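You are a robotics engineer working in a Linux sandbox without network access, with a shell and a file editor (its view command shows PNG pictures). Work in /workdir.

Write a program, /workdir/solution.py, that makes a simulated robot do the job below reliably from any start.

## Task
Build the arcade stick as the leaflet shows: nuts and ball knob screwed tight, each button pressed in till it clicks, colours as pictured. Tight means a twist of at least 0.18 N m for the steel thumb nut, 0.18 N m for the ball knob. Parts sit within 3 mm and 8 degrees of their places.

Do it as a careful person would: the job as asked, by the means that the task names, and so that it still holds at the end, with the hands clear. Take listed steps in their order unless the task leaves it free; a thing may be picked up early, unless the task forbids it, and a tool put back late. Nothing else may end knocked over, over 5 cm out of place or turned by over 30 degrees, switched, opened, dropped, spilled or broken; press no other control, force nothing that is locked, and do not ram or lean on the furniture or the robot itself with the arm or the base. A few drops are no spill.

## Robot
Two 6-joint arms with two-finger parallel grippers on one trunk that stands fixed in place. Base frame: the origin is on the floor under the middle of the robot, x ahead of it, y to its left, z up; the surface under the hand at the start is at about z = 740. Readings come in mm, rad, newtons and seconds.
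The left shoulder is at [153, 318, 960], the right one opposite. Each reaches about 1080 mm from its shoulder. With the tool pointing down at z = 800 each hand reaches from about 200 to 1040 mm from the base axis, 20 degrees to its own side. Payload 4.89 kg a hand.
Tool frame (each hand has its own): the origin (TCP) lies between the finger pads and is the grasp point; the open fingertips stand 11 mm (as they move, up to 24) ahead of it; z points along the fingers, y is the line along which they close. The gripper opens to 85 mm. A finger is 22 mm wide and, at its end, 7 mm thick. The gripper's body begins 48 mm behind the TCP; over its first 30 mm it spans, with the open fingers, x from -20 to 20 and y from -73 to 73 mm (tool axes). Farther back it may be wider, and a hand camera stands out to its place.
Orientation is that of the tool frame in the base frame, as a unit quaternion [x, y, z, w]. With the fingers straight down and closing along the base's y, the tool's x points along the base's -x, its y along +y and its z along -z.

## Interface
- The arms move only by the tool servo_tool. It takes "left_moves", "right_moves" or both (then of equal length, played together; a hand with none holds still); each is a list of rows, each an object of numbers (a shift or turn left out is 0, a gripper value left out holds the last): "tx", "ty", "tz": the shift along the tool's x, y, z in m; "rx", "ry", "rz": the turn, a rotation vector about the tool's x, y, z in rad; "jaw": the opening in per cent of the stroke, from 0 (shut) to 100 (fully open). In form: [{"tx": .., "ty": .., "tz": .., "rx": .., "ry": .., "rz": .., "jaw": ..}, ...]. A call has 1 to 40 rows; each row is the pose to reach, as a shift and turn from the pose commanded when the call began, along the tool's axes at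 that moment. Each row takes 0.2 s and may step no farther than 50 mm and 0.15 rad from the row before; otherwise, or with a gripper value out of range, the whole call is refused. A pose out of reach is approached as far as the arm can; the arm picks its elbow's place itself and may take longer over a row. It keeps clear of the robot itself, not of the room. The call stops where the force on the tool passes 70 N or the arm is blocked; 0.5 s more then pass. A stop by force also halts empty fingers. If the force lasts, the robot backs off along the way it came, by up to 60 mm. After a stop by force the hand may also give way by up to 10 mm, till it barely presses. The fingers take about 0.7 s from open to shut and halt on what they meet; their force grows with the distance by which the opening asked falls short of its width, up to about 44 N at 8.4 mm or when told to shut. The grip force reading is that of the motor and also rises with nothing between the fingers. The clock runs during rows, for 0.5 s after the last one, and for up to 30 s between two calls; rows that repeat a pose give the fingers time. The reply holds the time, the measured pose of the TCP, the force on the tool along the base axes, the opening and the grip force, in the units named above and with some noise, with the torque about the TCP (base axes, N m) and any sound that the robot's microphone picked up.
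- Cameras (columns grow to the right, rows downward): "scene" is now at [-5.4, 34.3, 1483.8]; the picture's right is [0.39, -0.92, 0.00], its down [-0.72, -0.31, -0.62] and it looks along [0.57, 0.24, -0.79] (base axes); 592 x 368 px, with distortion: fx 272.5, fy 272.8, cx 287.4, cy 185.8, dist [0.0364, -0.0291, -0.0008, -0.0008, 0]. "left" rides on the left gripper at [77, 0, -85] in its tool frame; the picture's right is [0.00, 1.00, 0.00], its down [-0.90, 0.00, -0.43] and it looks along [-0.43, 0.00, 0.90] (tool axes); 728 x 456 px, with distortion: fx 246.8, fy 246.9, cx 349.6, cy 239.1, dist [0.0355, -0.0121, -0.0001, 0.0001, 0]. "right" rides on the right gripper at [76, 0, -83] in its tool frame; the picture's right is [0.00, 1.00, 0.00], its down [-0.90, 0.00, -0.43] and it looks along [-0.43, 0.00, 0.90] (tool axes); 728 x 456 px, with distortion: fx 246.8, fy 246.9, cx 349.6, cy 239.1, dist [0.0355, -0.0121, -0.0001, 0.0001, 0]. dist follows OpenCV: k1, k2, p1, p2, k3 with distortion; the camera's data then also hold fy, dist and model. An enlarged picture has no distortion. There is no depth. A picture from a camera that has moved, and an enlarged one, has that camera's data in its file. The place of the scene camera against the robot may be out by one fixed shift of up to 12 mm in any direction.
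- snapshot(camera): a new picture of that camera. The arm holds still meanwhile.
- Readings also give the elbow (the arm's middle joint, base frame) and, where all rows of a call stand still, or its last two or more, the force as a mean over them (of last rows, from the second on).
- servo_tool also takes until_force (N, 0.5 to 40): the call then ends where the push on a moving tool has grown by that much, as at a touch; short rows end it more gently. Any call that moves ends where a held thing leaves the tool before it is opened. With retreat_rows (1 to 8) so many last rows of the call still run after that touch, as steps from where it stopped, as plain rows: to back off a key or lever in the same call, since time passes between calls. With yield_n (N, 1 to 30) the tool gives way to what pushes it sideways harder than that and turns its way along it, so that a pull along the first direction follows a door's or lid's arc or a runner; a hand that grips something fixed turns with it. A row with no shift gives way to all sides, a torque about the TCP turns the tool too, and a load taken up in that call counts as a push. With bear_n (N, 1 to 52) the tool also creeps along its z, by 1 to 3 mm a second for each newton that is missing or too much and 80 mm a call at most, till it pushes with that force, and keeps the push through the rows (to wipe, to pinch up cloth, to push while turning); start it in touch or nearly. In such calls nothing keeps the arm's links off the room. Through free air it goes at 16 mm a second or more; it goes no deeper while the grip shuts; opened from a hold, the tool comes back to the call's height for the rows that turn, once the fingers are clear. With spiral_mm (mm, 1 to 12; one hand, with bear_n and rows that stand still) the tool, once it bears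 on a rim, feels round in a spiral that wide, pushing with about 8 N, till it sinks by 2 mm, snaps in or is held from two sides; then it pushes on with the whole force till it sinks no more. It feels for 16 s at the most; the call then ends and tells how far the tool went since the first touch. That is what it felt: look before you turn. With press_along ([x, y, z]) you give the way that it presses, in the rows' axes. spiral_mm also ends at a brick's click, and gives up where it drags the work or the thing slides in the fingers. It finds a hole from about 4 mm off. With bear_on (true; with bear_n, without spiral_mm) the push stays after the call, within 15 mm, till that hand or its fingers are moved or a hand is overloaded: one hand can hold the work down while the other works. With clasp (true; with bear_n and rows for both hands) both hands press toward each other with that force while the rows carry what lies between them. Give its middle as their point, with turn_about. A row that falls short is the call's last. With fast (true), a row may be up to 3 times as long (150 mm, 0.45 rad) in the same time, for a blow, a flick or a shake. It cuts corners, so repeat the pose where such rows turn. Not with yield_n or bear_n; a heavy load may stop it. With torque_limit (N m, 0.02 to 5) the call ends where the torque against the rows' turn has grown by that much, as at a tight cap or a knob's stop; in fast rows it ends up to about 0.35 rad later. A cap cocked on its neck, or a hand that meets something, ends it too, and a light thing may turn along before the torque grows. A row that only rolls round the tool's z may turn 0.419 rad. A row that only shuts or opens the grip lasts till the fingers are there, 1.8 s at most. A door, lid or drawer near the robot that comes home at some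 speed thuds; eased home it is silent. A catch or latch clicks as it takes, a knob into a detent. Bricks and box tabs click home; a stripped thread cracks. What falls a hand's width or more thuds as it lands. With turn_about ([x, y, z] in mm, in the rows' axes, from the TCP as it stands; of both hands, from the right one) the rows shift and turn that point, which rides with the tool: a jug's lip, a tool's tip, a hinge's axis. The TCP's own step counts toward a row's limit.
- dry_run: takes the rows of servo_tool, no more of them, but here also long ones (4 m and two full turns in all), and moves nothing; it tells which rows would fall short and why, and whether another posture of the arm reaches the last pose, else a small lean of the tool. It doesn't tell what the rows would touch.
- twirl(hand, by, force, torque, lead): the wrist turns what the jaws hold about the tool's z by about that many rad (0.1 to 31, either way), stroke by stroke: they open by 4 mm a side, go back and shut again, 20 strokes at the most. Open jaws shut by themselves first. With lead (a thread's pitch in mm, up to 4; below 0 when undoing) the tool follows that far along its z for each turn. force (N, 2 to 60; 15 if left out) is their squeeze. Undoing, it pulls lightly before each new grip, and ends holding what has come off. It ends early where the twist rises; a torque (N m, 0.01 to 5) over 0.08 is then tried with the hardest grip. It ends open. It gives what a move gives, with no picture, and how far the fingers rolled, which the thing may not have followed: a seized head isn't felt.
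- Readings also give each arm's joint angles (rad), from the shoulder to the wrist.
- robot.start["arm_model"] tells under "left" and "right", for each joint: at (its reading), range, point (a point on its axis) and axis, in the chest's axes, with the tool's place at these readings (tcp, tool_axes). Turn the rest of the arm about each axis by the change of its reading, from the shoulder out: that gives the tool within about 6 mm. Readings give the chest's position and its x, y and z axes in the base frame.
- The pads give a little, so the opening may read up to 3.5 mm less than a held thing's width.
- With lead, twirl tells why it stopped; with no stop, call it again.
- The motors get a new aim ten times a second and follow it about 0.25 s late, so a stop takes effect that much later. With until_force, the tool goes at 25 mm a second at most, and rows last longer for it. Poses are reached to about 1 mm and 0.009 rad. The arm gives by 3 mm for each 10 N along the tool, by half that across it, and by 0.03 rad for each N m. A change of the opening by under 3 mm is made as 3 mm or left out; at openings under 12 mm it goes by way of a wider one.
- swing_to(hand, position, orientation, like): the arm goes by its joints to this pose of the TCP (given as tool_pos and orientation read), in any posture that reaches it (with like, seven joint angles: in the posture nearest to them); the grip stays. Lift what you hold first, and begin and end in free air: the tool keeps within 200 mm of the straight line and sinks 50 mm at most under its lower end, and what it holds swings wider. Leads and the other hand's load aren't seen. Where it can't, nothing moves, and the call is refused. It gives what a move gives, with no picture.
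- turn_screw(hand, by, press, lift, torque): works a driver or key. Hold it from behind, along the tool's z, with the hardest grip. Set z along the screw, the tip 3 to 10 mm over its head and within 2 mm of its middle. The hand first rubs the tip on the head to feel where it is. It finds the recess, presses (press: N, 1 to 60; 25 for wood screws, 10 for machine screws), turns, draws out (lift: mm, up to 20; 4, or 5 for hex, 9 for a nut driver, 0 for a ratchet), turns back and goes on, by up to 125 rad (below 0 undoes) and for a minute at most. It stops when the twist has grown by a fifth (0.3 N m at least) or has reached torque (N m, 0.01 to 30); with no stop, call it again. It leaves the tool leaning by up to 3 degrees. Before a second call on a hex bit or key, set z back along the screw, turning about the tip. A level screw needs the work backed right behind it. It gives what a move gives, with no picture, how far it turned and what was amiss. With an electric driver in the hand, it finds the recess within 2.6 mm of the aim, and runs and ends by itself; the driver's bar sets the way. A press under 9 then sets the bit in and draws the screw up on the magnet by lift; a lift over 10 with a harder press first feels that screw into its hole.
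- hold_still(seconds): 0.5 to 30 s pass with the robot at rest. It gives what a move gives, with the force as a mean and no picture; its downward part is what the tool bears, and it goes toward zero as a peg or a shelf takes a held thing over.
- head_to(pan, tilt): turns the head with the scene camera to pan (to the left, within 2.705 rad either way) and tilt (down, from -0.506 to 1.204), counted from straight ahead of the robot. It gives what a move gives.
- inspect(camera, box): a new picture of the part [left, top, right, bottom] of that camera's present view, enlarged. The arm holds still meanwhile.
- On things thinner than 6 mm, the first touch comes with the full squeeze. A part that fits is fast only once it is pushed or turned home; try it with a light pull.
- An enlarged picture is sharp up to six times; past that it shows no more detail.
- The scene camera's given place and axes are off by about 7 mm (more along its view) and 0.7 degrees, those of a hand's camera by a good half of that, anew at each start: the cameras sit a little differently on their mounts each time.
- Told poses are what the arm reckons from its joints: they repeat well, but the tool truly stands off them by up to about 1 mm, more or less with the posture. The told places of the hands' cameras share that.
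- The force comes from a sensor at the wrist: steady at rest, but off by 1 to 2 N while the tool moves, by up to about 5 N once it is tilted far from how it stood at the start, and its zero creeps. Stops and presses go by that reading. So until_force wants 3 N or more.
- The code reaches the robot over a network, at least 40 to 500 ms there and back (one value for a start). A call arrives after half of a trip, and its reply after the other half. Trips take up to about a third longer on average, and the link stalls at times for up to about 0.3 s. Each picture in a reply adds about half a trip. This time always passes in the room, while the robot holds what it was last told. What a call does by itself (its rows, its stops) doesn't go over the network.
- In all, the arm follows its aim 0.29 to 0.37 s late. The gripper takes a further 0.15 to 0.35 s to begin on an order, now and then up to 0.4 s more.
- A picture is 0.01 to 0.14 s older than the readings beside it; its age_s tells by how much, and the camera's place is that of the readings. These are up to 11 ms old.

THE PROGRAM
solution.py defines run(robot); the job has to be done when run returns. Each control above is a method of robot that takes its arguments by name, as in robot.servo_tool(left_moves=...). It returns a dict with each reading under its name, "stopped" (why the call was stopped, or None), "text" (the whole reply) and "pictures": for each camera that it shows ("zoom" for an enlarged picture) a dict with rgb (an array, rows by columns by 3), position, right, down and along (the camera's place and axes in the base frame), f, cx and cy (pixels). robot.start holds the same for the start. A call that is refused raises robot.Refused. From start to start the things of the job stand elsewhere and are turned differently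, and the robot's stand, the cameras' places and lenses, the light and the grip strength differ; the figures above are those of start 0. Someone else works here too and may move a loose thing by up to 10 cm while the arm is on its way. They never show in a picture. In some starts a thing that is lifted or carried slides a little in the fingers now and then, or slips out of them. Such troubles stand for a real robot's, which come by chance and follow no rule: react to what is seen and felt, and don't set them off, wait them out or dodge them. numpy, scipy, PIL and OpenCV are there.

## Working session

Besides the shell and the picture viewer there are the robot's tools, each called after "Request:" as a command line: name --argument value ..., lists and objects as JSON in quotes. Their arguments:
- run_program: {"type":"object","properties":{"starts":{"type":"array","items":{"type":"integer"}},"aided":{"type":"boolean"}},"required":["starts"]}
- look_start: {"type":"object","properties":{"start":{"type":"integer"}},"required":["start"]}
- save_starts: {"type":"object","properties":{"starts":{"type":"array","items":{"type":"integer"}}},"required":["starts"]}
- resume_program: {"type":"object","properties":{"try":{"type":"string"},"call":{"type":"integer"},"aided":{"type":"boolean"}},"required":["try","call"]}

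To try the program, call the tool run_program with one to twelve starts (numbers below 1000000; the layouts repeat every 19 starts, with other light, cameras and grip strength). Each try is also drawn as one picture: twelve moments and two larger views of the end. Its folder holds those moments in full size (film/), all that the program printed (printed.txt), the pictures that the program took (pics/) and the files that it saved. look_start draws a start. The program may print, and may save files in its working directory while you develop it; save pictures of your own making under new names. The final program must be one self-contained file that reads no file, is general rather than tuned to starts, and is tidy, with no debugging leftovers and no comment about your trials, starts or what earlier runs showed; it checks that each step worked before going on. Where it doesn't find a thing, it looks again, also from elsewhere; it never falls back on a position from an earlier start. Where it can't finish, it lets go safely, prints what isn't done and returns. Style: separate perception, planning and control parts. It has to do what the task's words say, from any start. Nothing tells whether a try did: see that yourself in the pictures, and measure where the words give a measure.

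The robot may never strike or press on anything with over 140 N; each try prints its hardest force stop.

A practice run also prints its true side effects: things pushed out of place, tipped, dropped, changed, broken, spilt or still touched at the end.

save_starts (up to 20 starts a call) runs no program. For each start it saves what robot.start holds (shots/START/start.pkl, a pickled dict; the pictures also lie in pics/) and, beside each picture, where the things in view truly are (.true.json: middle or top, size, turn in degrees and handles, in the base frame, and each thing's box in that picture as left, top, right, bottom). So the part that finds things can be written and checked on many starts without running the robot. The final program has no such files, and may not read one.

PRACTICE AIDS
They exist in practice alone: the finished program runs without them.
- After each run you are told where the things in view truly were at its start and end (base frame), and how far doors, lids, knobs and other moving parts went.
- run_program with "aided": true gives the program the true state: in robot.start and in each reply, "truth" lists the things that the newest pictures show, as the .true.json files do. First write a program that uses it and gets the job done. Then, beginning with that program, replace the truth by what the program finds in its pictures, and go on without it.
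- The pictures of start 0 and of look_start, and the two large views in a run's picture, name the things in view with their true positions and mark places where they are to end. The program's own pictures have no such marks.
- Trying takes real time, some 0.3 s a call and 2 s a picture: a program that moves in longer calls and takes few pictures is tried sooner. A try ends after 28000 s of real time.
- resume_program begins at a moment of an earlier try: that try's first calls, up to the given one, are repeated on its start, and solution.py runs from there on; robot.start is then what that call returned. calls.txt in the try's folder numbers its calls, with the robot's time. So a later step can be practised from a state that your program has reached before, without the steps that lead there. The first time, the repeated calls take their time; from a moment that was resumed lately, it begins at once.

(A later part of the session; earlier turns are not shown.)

Request:
run_program --starts '[2,1,4]' --aided true

```text
start 2: the program ran to its end; ended at 647 s after 330 calls; force stops 0; side effects: arcade sleeve on the floor; picture: runs/011_start2/film.png
truly, at the start (base frame, mm): arcade stick case middle [611.0, 394.0, 785.0], turned -90.0 degrees; lever unit middle [753.0, 716.0, 788.0], turned 4.0 degrees; shaft sleeve middle [633.0, 804.0, 755.0], turned 82.0 degrees; dust washer middle [621.0, 669.0, 765.0], turned -90.0 degrees; steel thumb nut middle [480.0, 533.0, 752.0], turned -57.0 degrees; steel thumb nut middle [583.0, 773.0, 759.0], turned -99.0 degrees; ball knob middle [498.0, 729.0, 768.0], turned 37.0 degrees; blue arcade button middle [594.0, 69.0, 766.0], turned 165.0 degrees; red arcade button middle [451.0, 319.0,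 754.0], turned -10.0 degrees; yellow arcade button middle [740.0, -40.0, 754.0], turned 6.0 degrees; green arcade button middle [519.0, 104.0, 766.0], turned -119.0 degrees; green arcade button middle [731.0, 516.0, 766.0], turned -159.0 degrees; yellow arcade button middle [468.0, 121.0, 754.0], turned -17.0 degrees; red arcade button middle [528.0, 213.0, 766.0], turned -88.0 degrees; blue arcade button middle [474.0, -17.0, 754.0], turned 129.0 degrees; small white button middle [586.0, 180.0, 766.0], turned -95.0 degrees
truly, at the end (base frame, mm): arcade stick case middle [611.0, 394.0, 785.0], turned -90.0 degrees; lever unit middle [606.0, 486.0, 810.0], turned 90.0 degrees; shaft sleeve middle [887.0, 949.0, 7.0], turned -172.0 degrees; dust washer middle [621.0, 669.0, 765.0], turned -90.0 degrees; steel thumb nut middle [401.0, 831.0, 753.0], turned -179.0 degrees; steel thumb nut middle [583.0, 773.0, 759.0], turned -99.0 degrees; ball knob middle [498.0, 729.0, 768.0], turned 37.0 degrees; blue arcade button middle [594.0, 69.0, 766.0], turned 165.0 degrees; red arcade button middle [451.0, 319.0, 754.0], turned -10.0 degrees; yellow arcade button middle [740.0, -40.0, 754.0], turned 6.0 degrees; green arcade button middle [519.0, 104.0, 766.0], turned -119.0 degrees; green arcade button middle [731.0, 516.0, 766.0], turned -159.0 degrees; yellow arcade button middle [468.0, 121.0, 754.0], turned -17.0 degrees; red arcade button middle [528.0, 213.0, 766.0], turned -88.0 degrees; blue arcade button middle [474.0, -17.0, 754.0], turned 129.0 degrees; small white button middle [586.0, 180.0, 766.0], turned -95.0 degrees
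[125 s c59 p22] PRINT thumb nut: there is no room to put the thumb nut down
[125 s c59 p22] PRINT there is no room to put the thumb nut down
[133 s c62 p23] PRINT thumb nut: the thumb nut is not between the fingers
[266 s c131 p34] PRINT thumb nut: it does not stay upright
[395 s c196 p44] PRINT thumb nut: it does not stay upright
[519 s c261 p54] PRINT thumb nut: it does not stay upright
[646 s c330 p66] PRINT thumb nut: it does not stay upright
[646 s c330 p66] PRINT FAILED Lost('the thumb nut could not be set in its place')
[646 s c330 p66] PRINT end 1

start 1: the program ran to its end; ended at 565 s after 132 calls; force stops 0; side effects: none; picture: runs/011_start1/film.png
truly, at the start (base frame, mm): arcade stick case middle [574.0, 374.0, 782.0], turned 23.0 degrees; lever unit middle [774.0, 690.0, 788.0], turned -60.0 degrees; shaft sleeve middle [544.0, 571.0, 767.0], turned -97.0 degrees; dust washer middle [671.0, 619.0, 765.0], turned -90.0 degrees; steel thumb nut middle [555.0, 664.0, 759.0], turned -51.0 degrees; steel thumb nut middle [510.0, 614.0, 747.0], turned 69.0 degrees; ball knob middle [662.0, 788.0, 756.0], turned -155.0 degrees; blue arcade button middle [614.0, 120.0, 766.0], turned 167.0 degrees; red arcade button middle [834.0, -80.0, 754.0], turned 60.0 degrees; yellow arcade button middle [787.0, 168.0, 766.0], turned -59.0 degrees; green arcade button middle [506.0, -60.0, 754.0], turned -95.0 degrees; green arcade button middle [788.0, 247.0, 766.0], turned 42.0 degrees; yellow arcade button middle [590.0, -87.0, 754.0], turned 86.0 degrees; red arcade button middle [681.0, 157.0, 766.0], turned -47.0 degrees; blue arcade button middle [509.0, 6.0, 756.0], turned -77.0 degrees; small white button middle [834.0, 69.0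, 766.0], turned -110.0 degrees
truly, at the end (base frame, mm): arcade stick case middle [573.0, 374.0, 782.0], turned 23.0 degrees; lever unit middle [489.0, 334.0, 804.0], turned -158.0 degrees; shaft sleeve middle [544.0, 571.0, 767.0], turned -97.0 degrees; dust washer middle [671.0, 619.0, 765.0], turned -90.0 degrees; steel thumb nut middle [471.0, 377.0, 807.0], turned -122.0 degrees; steel thumb nut middle [507.0, 292.0, 808.0], turned -37.0 degrees; ball knob middle [662.0, 788.0, 756.0], turned -155.0 degrees; blue arcade button middle [614.0, 120.0, 766.0], turned 167.0 degrees; red arcade button middle [834.0, -80.0, 754.0], turned 60.0 degrees; yellow arcade button middle [787.0, 168.0, 766.0], turned -59.0 degrees; green arcade button middle [506.0, -60.0, 754.0], turned -95.0 degrees; green arcade button middle [788.0, 247.0, 766.0], turned 42.0 degrees; yellow arcade button middle [590.0, -87.0, 754.0], turned 86.0 degrees; red arcade button middle [681.0, 157.0, 766.0], turned -47.0 degrees; blue arcade button middle [509.0, 6.0, 756.0], turned -77.0 degrees; small white button middle [834.0, 69.0, 766.0], turned -110.0 degrees
[77 s c40 p19] PRINT lever unit: the lever unit is not as it was seen
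[324 s c93 p33] PRINT thumb nut: the thumb nut lies where the fingers cannot take it
[331 s c97 p35] PRINT thumb nut: the thumb nut lies where the fingers cannot take it
[564 s c132 p44] PRINT FAILED Lost('the thumb nut is not tight')
[564 s c132 p44] PRINT end 2

start 4: the program ran to its end; ended at 1354 s after 468 calls; force stops 0; side effects: none; picture: runs/011_start4/film.png
truly, at the start (base frame, mm): arcade stick case middle [561.0, 494.0, 785.0], turned -90.0 degrees; lever unit middle [631.0, 699.0, 788.0], turned -90.0 degrees; shaft sleeve middle [397.0, 737.0, 755.0], turned -7.0 degrees; dust washer middle [571.0, 769.0, 765.0], turned -90.0 degrees; steel thumb nut middle [493.0, 787.0, 759.0], turned 103.0 degrees; steel thumb nut middle [411.0, 516.0, 747.0], turned -128.0 degrees; ball knob middle [688.0, 568.0, 768.0], turned 66.0 degrees; blue arcade button middle [714.0, 142.0, 766.0], turned 5.0 degrees; red arcade button middle [418.0, 453.0, 754.0], turned -87.0 degrees; yellow arcade button middle [444.0, 325.0, 766.0], turned -169.0 degrees; green arcade button middle [733.0, 210.0, 766.0], turned 140.0 degrees; green arcade button middle [425.0, 251.0, 754.0], turned -62.0 degrees; yellow arcade button middle [602.0, 270.0, 766.0], turned -45.0 degrees; red arcade button middle [492.0, 243.0, 766.0], turned -168.0 degrees; blue arcade button middle [421.0, 86.0, 754.0], turned 84.0 degrees; small white button middle [472.0, 153.0, 766.0], turned 116.0 degrees
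truly, at the end (base frame, mm): arcade stick case middle [562.0, 494.0, 785.0], turned -90.0 degrees; lever unit middle [557.0, 586.0, 810.0], turned -90.0 degrees; shaft sleeve middle [557.0, 586.0, 821.0], turned 37.0 degrees; dust washer middle [557.0, 586.0, 807.0], turned -74.0 degrees; steel thumb nut middle [603.0, 586.0, 813.0], turned 155.0 degrees; steel thumb nut middle [511.0, 586.0, 813.0], turned -5.0 degrees; ball knob middle [557.0, 586.0, 852.0], turned -38.0 degrees; blue arcade button middle [566.0, 498.0, 797.0], turned 52.0 degrees; red arcade button middle [578.0, 457.0, 797.0], turned -117.0 degrees; yellow arcade button middle [532.0, 461.0, 797.0], turned -108.0 degrees; green arcade button middle [572.0, 375.0, 797.0], turned 171.0 degrees; green arcade button middle [520.0, 502.0, 797.0], turned 89.0 degrees; yellow arcade button middle [578.0, 416.0, 797.0], turned -47.0 degrees; red arcade button middle [532.0, 420.0, 797.0], turned -20.0 degrees; blue arcade button middle [526.0, 379.0, 797.0], turned 112.0 degrees; small white button middle [628.0, 416.0, 797.0], turned 129.0 degrees
[1353 s c468 p105] PRINT end 17
```

```bash
cd /workdir; ls runs/011_start4; cut -c1-250 runs/011_start4/log.txt | head -120
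```

```text
calls.txt
film
film.png
log.txt
pics
printed.txt
rec.pkl
solution.py
[77 s c32 p15] survey ((-200 -500) (200 480))  -> None lever1 thumb3 shaft3 dust 1 ball 0 white5 blue 2 red b3 yello2 green2 somet0 cpu 18.4
[77 s c32 p15] ===== 0 lever unit
[81 s c34 p16] examine (<lever unit [630.4 699.6 781.9] t0 s0.70 tr0.00> [-0.  0.  1.])  -> (. (<lever unit [631.1 698.7 781.9] t0 s0.76 tr0.74> <dust washer [571.3 768.7 765.4] t0 s0.81 tr0.80>))  
[81 s c34 p16] locate (lever unit)  -> (<lever unit [631.1 698.7 781.9] t0 s0.76 tr0.74> .)  
[81 s c34 p16] pick ([663.2 681.3 964.9] <lever unit [631.1 698.7 781.9] t0 s0.76 tr0.74> <place lever unit -92.00 -5.00>)  -> <grip w9.8 o26 lean0 c0.1 putNone>  
[85 s c36 p17] second_look (<lever unit [631.1 698.7 781.9] t0 s0.76 tr0.74> .)  -> <lever unit [630.9 698.6 779.4] t0 s0.82 tr0.74>  
[85 s c36 p17] pick ([631.6 697.  864.1] <lever unit [630.9 698.6 779.4] t0 s0.82 tr0.74> <place lever unit -92.00 -5.00>)  -> <grip w9.8 o26 lean0 c0.0 putNone>  
[91 s c38 p17] feel ([630.9 698.6 811.6] 5)  -> 0.18 at [630.9 698.8 811.5] F[ 0.7 -0.1  0.7] w26.2 q-1.20   
[93 s c39 p17] set_opening (4.80)  -> None at [630.8 698.9 811.6] F[0.1 0.  3.1] w9.0 q-1.20   
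[96 s c42 p18] fit_in_fingers (<lever unit [ 0.  -0.  32.2] t180 s0.00 tr0.00> .)  -> <lever unit [ 0.2 -0.3 32.3] t179 s0.74 tr0.00>  
[96 s c43 p19] track_case (.)  -> True [559.97, 493.99, 801.03] yaw -90.30 tilt 0.07 sup 0.97 
[106 s c47 p19] feel ([555.4 586.5 835.4] 10) {'step': 1.5} -> 0.44 at [555.5 586.1 835.5] F[ 0.4  0.3 -1.8] w9.0 q-1.12   
[107 s c48 p19] set_opening (15.80)  -> None at [555.6 586.1 835.6] F[ 0.8 -0.1  0.1] w16.0 q-1.12   
[107 s c48 p19] set_in (<place lever unit -92.00 -5.00>)  -> (<place lever unit -92.00 -5.00> -27.70)  
[109 s c49 p19] ===== 1 thumb nut
[111 s c51 p20] examine (<thumb nut [411.5 516.  747.3] t0 s0.74 tr0.00> [-0.  0.  1.])  -> (. (<red button [417.2 453.3 754.4] t0 s0.80 tr0.81> <thumb nut [411.3 515.1 747.3] t0 s0.73 tr0.74>))  
[111 s c51 p20] locate (thumb nut)  -> (<thumb nut [411.3 515.1 747.3] t0 s0.73 tr0.74> .)  
[111 s c51 p20] pick ([452.4 493.  880.4] <thumb nut [411.3 515.1 747.3] t0 s0.73 tr0.74> <place thumb nut -92.00 -51.00>)  -> <grip w25.5 o42 lean0 c0.1 putNone>  
[114 s c53 p21] second_look (<thumb nut [411.3 515.1 747.3] t0 s0.73 tr0.74> .)  -> <thumb nut [411.5 515.1 742.4] t0 s0.75 tr0.74>  
[114 s c53 p21] pick ([410.6 514.9 818.7] <thumb nut [411.5 515.1 742.4] t0 s0.75 tr0.74> <place thumb nut -92.00 -51.00>)  -> <grip w25.5 o42 lean0 c0.9 putNone>  
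[121 s c56 p21] feel ([411.5 515.1 764. ] 5)  -> 0.66 at [411.3 514.8 763.4] F[ 0.2 -0.4  0.7] w41.9 q-0.91   
[123 s c57 p21] set_opening (20.50)  -> None at [411.3 514.9 763.9] F[ 0.2 -0.5  0.1] w25.6 q-0.91   
[131 s c61 p22] fit_in_fingers (<thumb nut [-0.1  0.  21.5] t180 s0.00 tr0.00> .)  -> <thumb nut [-1.   0.1 21. ] t179 s0.53 tr0.00>  
[131 s c62 p23] track_case (.)  -> True [560.56, 493.62, 800.71] yaw -90.30 tilt 0.06 sup 0.93 
[139 s c66 p23] feel ([510.9 584.7 833.2] 10) {'step': 1.5} -> 2.54 at [510.  585.6 835.4] F[0.3 0.  1.1] w25.3 q1.46 stopped in row 11 (left hand): the force on the tool changed by as much as was asked; the   
[141 s c67 p23] set_opening (31.50)  -> None at [510.6 584.3 835.5] F[ 0.6 -0.1  0.6] w32.0 q1.47   
[141 s c67 p23] set_in (<place thumb nut -92.00 -51.00>)  -> (<place thumb nut -92.00 -51.00> 6.40)  
[208 s c69 p23] twirl (31 0.30)  -> False at [509.7 586.3 834.9] F[ 0.7 -0.3  0. ] w38.1 q-2.57  fingers rolled: 19.722 strokes: 7 
[208 s c70 p24] measure (<place thumb nut -92.00 -51.00> . 4.20)  -> [-91.8 -50.9   6.2]  
[276 s c74 p24] twirl (31 0.30)  -> False at [509.2 585.5 836.6] F[ 1.1  0.  -0.2] w38.1 q-2.58  fingers rolled: 15.708 strokes: 6 
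[276 s c75 p25] measure (<place thumb nut -92.00 -51.00> . 4.20)  -> [-92.1 -51.1   4.6]  
[303 s c77 p25] twirl (31 0.30)  -> True at [510.4 585.6 835.9] F[0.6 0.  0.1] w38.4 q-0.98 the twist at the wrist rose to the torque asked for fingers rolled: 2.269 strokes: 3 
[303 s c78 p26] measure (<place thumb nut -92.00 -51.00> . 4.20)  -> None  
[304 s c79 p26] ===== 2 thumb nut
[306 s c81 p27] examine (<thumb nut [493.  787.1 759.3] t0 s0.67 tr0.00> [-0.  0.  1.])  -> (. (<shaft sleeve [396.9 737.6 754.7] t0 s0.87 tr0.90> <thumb nut [493.1 787.1 759.3] t0 s0.71 tr0.72>))  
[306 s c81 p27] locate (thumb nut)  -> (<thumb nut [493.1 787.1 759.3] t0 s0.71 tr0.72> .)  
[306 s c81 p27] pick ([536.7 771.2 892.5] <thumb nut [493.1 787.1 759.3] t0 s0.71 tr0.72> <place thumb nut -92.00 41.00>)  -> <grip w25.5 o42 lean0 c0.1 putNone>  
[310 s c83 p28] second_look (<thumb nut [493.1 787.1 759.3] t0 s0.71 tr0.72> .)  -> <thumb nut [493.3 787.1 756.4] t0 s0.70 tr0.72>  
[310 s c83 p28] pick ([493.  786.8 830.5] <thumb nut [493.3 787.1 756.4] t0 s0.70 tr0.72> <place thumb nut -92.00 41.00>)  -> <grip w25.5 o42 lean0 c0.5 putNone>  
[316 s c85 p28] feel ([493.3 787.1 777.9] 5)  -> 0.68 at [492.8 786.9 778.3] F[ 1.1 -0.2  0.3] w41.3 q-1.21   
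[318 s c86 p28] set_opening (20.50)  -> None at [492.8 786.9 778.3] F[0.7 0.3 0.1] w25.9 q-1.21   
[323 s c89 p29] fit_in_fingers (<thumb nut [-0.4 -0.  21.9] t180 s0.00 tr0.00> .)  -> <thumb nut [ 0.6  0.1 21. ] t176 s0.59 tr0.00>  
[323 s c90 p30] track_case (.)  -> True [560.06, 493.77, 800.89] yaw -90.27 tilt 0.07 sup 0.95 
[330 s c94 p30] feel ([601.2 584.9 833.5] 10) {'step': 1.5} -> 4.85 at [601.  585.3 838.3] F[-0.2 -0.1 -0.4] w25.9 q0.52 stopped in row 10 (left hand): the force on the tool changed by as much as was asked; the   
[332 s c95 p30] set_opening (31.50)  -> None at [601.  585.3 838.3] F[-0.3  0.  -0.3] w32.0 q0.52   
[332 s c95 p30] set_in (<place thumb nut -92.00 41.00>)  -> (<place thumb nut -92.00 41.00> 9.03)  
[402 s c99 p30] twirl (31 0.30)  -> False at [601.7 586.1 838.1] F[ 1.2 -0.5  0.1] w38.7 q-2.65  fingers rolled: 18.85 strokes: 7 
[402 s c100 p31] measure (<place thumb nut -92.00 41.00> . 4.20)  -> None  
[470 s c104 p31] twirl (31 0.30)  -> False at [601.5 585.7 839.1] F[ 0.5 -0.2  0.1] w38.7 q-2.65  fingers rolled: 15.708 strokes: 6 
[470 s c105 p32] measure (<place thumb nut -92.00 41.00> . 4.20)  -> None  
[506 s c107 p32] twirl (31 0.30)  -> True at [600.9 586.2 840.3] F[ 0.2 -0.1  0. ] w38.1 q-0.21 the twist at the wrist rose to the torque asked for fingers rolled: 3.543 strokes: 4 
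[506 s c108 p33] measure (<place thumb nut -92.00 41.00> . 4.20)  -> [-92.   41.    3.1]  
[508 s c109 p33] ===== 3 shaft sleeve
[510 s c111 p34] examine (<shaft sleeve [396.9 737.6 754.7] t0 s0.87 tr0.00> [-0.  0.  1.])  -> (. (<shaft sleeve [396.7 736.4 754.6] t0 s0.91 tr0.93>))  
[510 s c111 p34] locate (shaft sleeve)  -> (<shaft sleeve [396.7 736.4 754.6] t0 s0.91 tr0.93> .)  
[510 s c111 p34] pick ([427.5 773.4 887.5] <shaft sleeve [396.7 736.4 754.6] t0 s0.91 tr0.93> <place shaft sleeve -92.00 -5.00>)  -> <grip w14.7 o31 lean0 c0.1 putNone>  
[513 s c113 p35] second_look (<shaft sleeve [396.7 736.4 754.6] t0 s0.91 tr0.93> .)  -> <shaft sleeve [396.8 736.6 753.1] t0 s0.92 tr0.93>  
[513 s c113 p35] pick ([397.2 735.8 828.8] <shaft sleeve [396.8 736.6 753.1] t0 s0.92 tr0.93> <place shaft sleeve -92.00 -5.00>)  -> <grip w14.7 o31 lean0 c0.0 putNone>  
[518 s c115 p35] feel ([396.8 736.6 776.7] 5)  -> 0.28 at [396.5 736.6 776.7] F[ 1.  -0.1  0.3] w31.4 q-0.27   
[521 s c116 p35] set_opening (9.70)  -> None at [396.5 736.6 776.8] F[ 1.1 -0.2  0.3] w14.7 q-0.26   
[526 s c119 p36] fit_in_fingers (<shaft sleeve [-0.2 -0.  23.7] t180 s0.00 tr0.00> .)  -> <shaft sleeve [-0.4 -0.  24.1] t179 s0.86 tr0.00>  
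[526 s c120 p37] track_case (.)  -> True [560.42, 493.79, 800.5] yaw -90.26 tilt 0.13 sup 0.92 
[526 s c120 p37] measure (<place lever unit -92.00 -5.00> . -27.80)  -> [-91.8  -4.8 -29.3]  
[537 s c124 p37] feel ([556.  584.8 843.6] 10) {'step': 1.5} -> 0.43 at [555.7 585.  843.9] F[ 1.2  0.  -0.3] w14.7 q1.00   
[539 s c125 p37] set_opening (20.70)  -> None at [555.7 584.9 842.9] F[1.1 0.  0.1] w20.8 q1.00   
[539 s c125 p37] set_in (<place shaft sleeve -92.00 -5.00>)  -> (<place shaft sleeve -91.77 -4.81> 4.46)  
[540 s c126 p37] ===== 4 dust washer
[543 s c128 p38] examine (<dust washer [571.3 768.7 765.4] t0 s0.81 tr0.00> [-0.  0.  1.])  -> (. (<dust washer [570.8 768.3 765.5] t0 s0.92 tr0.93>))  
[543 s c128 p38] locate (dust washer)  -> (<dust washer [570.8 768.3 765.5] t0 s0.92 tr0.93> .)  
[543 s c128 p38] pick ([549.4 808.5 898.5] <dust washer [570.8 768.3 765.5] t0 s0.92 tr0.93> <place dust washer -92.00 -5.00>)  -> <grip w40 o56 lean0 c0.1 putNone>  
[546 s c130 p39] second_look (<dust washer [570.8 768.3 765.5] t0 s0.92 tr0.93> .)  -> <dust washer [571.1 768.4 764.9] t0 s0.90 tr0.93>  
[546 s c130 p39] pick ([570.4 767.9 833.6] <dust washer [571.1 768.4 764.9] t0 s0.90 tr0.93> <place dust washer -92.00 -5.00>)  -> <grip w40 o56 lean0 c0.0 putNone>  
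[552 s c132 p39] feel ([571.1 768.4 783.4] 5)  -> 0.81 at [571.6 769.  783.7] F[ 1.   0.  -0.1] w56.0 q1.27   
[553 s c133 p39] set_opening (35.00)  -> None at [571.5 768.9 783.8] F[ 1.1  0.1 -0.2] w40.0 q1.27   
[558 s c136 p40] fit_in_fingers (<dust washer [ 0.1 -0.  18.9] t180 s0.00 tr0.00> .)  -> <dust washer [ 0.2 -0.1 19.3] t179 s0.84 tr0.00>  
[558 s c137 p41] track_case (.)  -> True [560.53, 493.84, 800.68] yaw -90.25 tilt 0.08 sup 0.96 
[558 s c137 p41] measure (<place lever unit -92.00 -5.00> . -27.80)  -> [-92.   -4.7 -29.9]  
[569 s c141 p41] feel ([555.9 586.1 831.8] 10) {'step': 1.5} -> 0.75 at [556.  586.4 831.1] F[ 1.2 -0.2  0.6] w40.0 q1.76   
[571 s c142 p41] set_opening (46.00)  -> None at [556.  586.4 831.2] F[ 1.1 -0.2  0.6] w45.4 q1.76   
[571 s c142 p41] set_in (<place dust washer -92.00 -5.00>)  -> (<place dust washer -91.95 -4.74> 9.54)  
[572 s c143 p41] ===== 5 ball knob
[574 s c145 p42] examine (<red button [417.2 453.3 754.4] t0 s0.80 tr0.00> [-0.  0.  1.])  -> (. (<red button [418.3 452.2 754.5] t0 s0.96 tr0.97>))  
[577 s c147 p43] examine (<red button [491.9 241.9 766.4] t0 s0.87 tr0.00> [-0.  0.  1.])  -> (. (<yellow button [601.  269.1 766.4] t0 s0.83 tr0.84> <red button [491.6 242.7 766.5] t0 s0.90 tr0.92> <white button [399.5 155.8 752.6] t84 s0.71 tr0.68>
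[581 s c149 p44] examine (<white button [471.3 153.6 766.5] t0 s0.86 tr0.00> [-0.  0.  1.])  -> (. (<blue button [420.9  86.2 754.5] t0 s0.94 tr0.96> <white button [471.7 152.3 766.5] t0 s0.91 tr0.92> <white button [399.8 154.8 752.7] t83 s0.71 tr0.6
[584 s c151 p45] examine (<white button [638.   98.3 766.5] t0 s0.84 tr0.00> [-0.  0.  1.])  -> (. (<blue button [713.6 141.  766.3] t0 s0.85 tr0.85> <white button [637.8  97.5 766.5] t0 s0.92 tr0.93>))  
[588 s c153 p46] examine (<white button [399.8 154.8 752.7] t83 s0.71 tr0.00> [-0.  0.  1.])  -> (. (<blue button [420.3  86.  754.5] t0 s0.94 tr0.97> <red button [491.7 241.6 766.4] t0 s0.85 tr0.85> <white button [471.2 152.3 766.5] t0 s0.84 tr0.87>
[594 s c155 p47] examine (<shaft sleeve [801.1 657.6 747.5] t89 s0.67 tr0.00> [-0.  0.  1.])  -> (. (<white button [785.9 625.4 753.8] t80 s0.64 tr0.60> <thumb nut [816.7 644.7 752.4] t91 s0.66 tr0.63> <white button [785.  658.6 753.4] t80 s0.62 tr0.
[603 s c157 p48] examine (<shaft sleeve [831.2 630.1 754.6] t0 s0.62 tr0.00> [-0.  0.  1.])  -> (. (<white button [812.2 617.2 753.7] t77 s0.55 tr0.52> <white button [851.4 665.8 754.5] t0 s0.50 tr0.51> <thumb nut [807.1 668.9 752.4] t91 s0.56 tr0.51
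[611 s c159 p49] examine (<white button [851.4 665.8 754.5] t0 s0.50 tr0.00> [-0.  0.  1.])  -> (. (<white button [805.9 635.2 753.7] t78 s0.64 tr0.60> <thumb nut [856.3 617.5 752.3] t89 s0.57 tr0.55> <thumb nut [812.  661.1 752.8] t93 s0.63 tr0.59> 
[620 s c161 p50] examine (<shaft sleeve [923.5 609.4 748.2] t85 s0.76 tr0.00> [-0.  0.  1.])  -> (. (<white button [832.5 609.9 753.1] t89 s0.67 tr0.64> <white button [861.8 615.9 754.5] t0 s0.48 tr0.51> <white button [852.5 651.  752.9] t83 s0.49 tr
[626 s c163 p51] examine (<white button [861.8 615.9 754.5] t0 s0.48 tr0.00> [-0.  0.  1.])  -> (. (<white button [850.9 619.9 753.2] t82 s0.59 tr0.55> <thumb nut [815.  616.9 752.4] t90 s0.67 tr0.63> <white button [842.6 650.3 753. ] t83 s0.57 tr0.5
[631 s c165 p52] examine (<thumb nut [815.  616.9 752.4] t90 s0.67 tr0.00> [-0.  0.  1.])  -> (. (<thumb nut [862.4 607.5 752.5] t93 s0.62 tr0.59> <thumb nut [815.5 616.9 752.6] t91 s0.65 tr0.61> <white button [842.7 649.4 752.9] t83 s0.57 tr0.53> <w
[638 s c167 p53] examine (<ball knob [688.5 568.7 766.7] t0 s0.86 tr0.00> [-0.  0.  1.])  -> (. (<ball knob [687.9 568.4 766.7] t0 s0.80 tr0.81>))  cpu 1.6
[638 s c167 p53] locate (ball knob)  -> (<ball knob [687.9 568.4 766.7] t0 s0.80 tr0.81> .)  cpu 34.4
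[638 s c167 p53] pick ([676.7 613.6 899.5] <ball knob [687.9 568.4 766.7] t0 s0.80 tr0.81> <place ball knob -92.00 -5.00>)  -> <grip w34.6 o51 lean0 c0.2 putNone>  
[644 s c169 p54] second_look (<ball knob [687.9 568.4 766.7] t0 s0.80 tr0.81> .)  -> <ball knob [687.9 568.4 765.8] t0 s0.85 tr0.81>  cpu 1.0
[644 s c169 p54] pick ([688.1 568.1 831.7] <ball knob [687.9 568.4 765.8] t0 s0.85 tr0.81> <place ball knob -92.00 -5.00>)  -> <grip w34.6 o51 lean0 c0.0 putNone>  
[650 s c171 p54] feel ([687.9 568.4 780.9] 5)  -> 0.32 at [688.1 568.5 780.7] F[ 0.5 -0.1  0. ] w50.9 q2.70   
[652 s c172 p54] set_opening (29.60)  -> None at [688.  568.4 780.7] F[-0.3  0.1 -0.4] w34.6 q2.71   
[657 s c175 p55] fit_in_fingers (<ball knob [-0.2 -0.  14.9] t179 s0.00 tr0.00> .)  -> <ball knob [ 0.7 -0.1 14.2] t179 s0.97 tr0.00>  
[657 s c176 p56] track_case (.)  -> True [560.35, 493.8, 800.71] yaw -90.27 tilt 0.11 sup 0.93 
[657 s c176 p56] measure (<place lever unit -92.00 -5.00> . -27.80)  -> [-91.7  -5.  -29.3]  
[664 s c180 p56] feel ([555.6 586.3 863.5] 10) {'step': 1.5} -> 6.47 at [556.1 585.6 869.9] F[ 0.7 -1.   0.4] w34.6 q0.99 stopped in row 8 (left hand): the force on the tool changed by as much as was asked; the c  
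[666 s c181 p56] set_opening (40.60)  -> None at [555.1 586.6 869.7] F[ 0.9 -0.7 -0.1] w41.3 q0.99   
[666 s c181 p56] set_in (<place ball knob -92.00 -5.00>)  -> (<place ball knob -91.74 -5.04> 40.11)  
[739 s c185 p56] twirl (31 0.30)  -> False at [555.4 585.5 868.6] F[ 0.5 -0.4 -0.6] w50.9 q-2.68  fingers rolled: 19.373 strokes: 7 
[739 s c186 p57] measure (<place ball knob -91.74 -5.04> . 35.11)  -> [-91.8  -5.   36.3]  
[809 s c190 p57] twirl (31 0.30)  -> False at [555.8 585.5 867.3] F[0.8 0.1 0. ] w50.9 q-2.68  fingers rolled: 15.708 strokes: 6 
[809 s c191 p58] measure (<place ball knob -91.74 -5.04> . 33.70)  -> [-91.8  -4.9  33.5]  
[839 s c195 p58] twirl (31 0.30)  -> True at [555.8 585.9 865.5] F[ 0.3 -0.3 -0.5] w50.6 q-1.49 the twist at the wrist rose to the torque asked for fingers rolled: 2.269 strokes: 3 
[839 s c196 p59] measure (<place ball knob -91.74 -5.04> . 33.70)  -> [-91.7  -5.1  33.4]  
[841 s c197 p59] ===== 6 white button
[845 s c199 p60] examine (<white button [637.8  97.5 766.5] t0 s0.92 tr0.00> [-0.  0.  1.])  -> (. (<blue button [713.7 141.3 766.3] t0 s0.85 tr0.88> <white button [638.1  98.1 766.5] t0 s0.93 tr0.94>))  
[845 s c199 p60] locate (white button)  -> (<white button [638.1  98.1 766.5] t0 s0.93 tr0.94> .)  
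[845 s c199 p60] pick ([620.7  54.2 899. ] <white button [638.1  98.1 766.5] t0 s0.93 tr0.94> <place white button 37.00 66.00>)  -> <grip w27.2 o43 lean0 c0.1 putNone>  
[847 s c201 p61] second_look (<white button [638.1  98.1 766.5] t0 s0.93 tr0.94> .)  -> <white button [637.8  98.1 765.5] t0 s0.92 tr0.94>  
[847 s c201 p61] pick ([637.7  98.2 841. ] <white button [637.8  98.1 765.5] t0 s0.92 tr0.94> <place white button 37.00 66.00>)  -> <grip w27.2 o43 lean0 c0.0 putNone>  
[853 s c203 p61] feel ([637.8  98.1 789.1] 5)  -> 0.53 at [638.2  98.2 788.8] F[ 0.8 -0.2  0.6] w43.2 q-1.52   
[855 s c204 p61] set_opening (22.20)  -> None at [638.2  98.2 789. ] F[ 0.7 -0.2  0.6] w27.2 q-1.52   
[859 s c207 p62] fit_in_fingers (<white button [-0.2 -0.  23.5] t180 s0.00 tr0.00> .)  -> <white button [ 1.  -0.1 23. ] t179 s0.76 tr0.00>  
```

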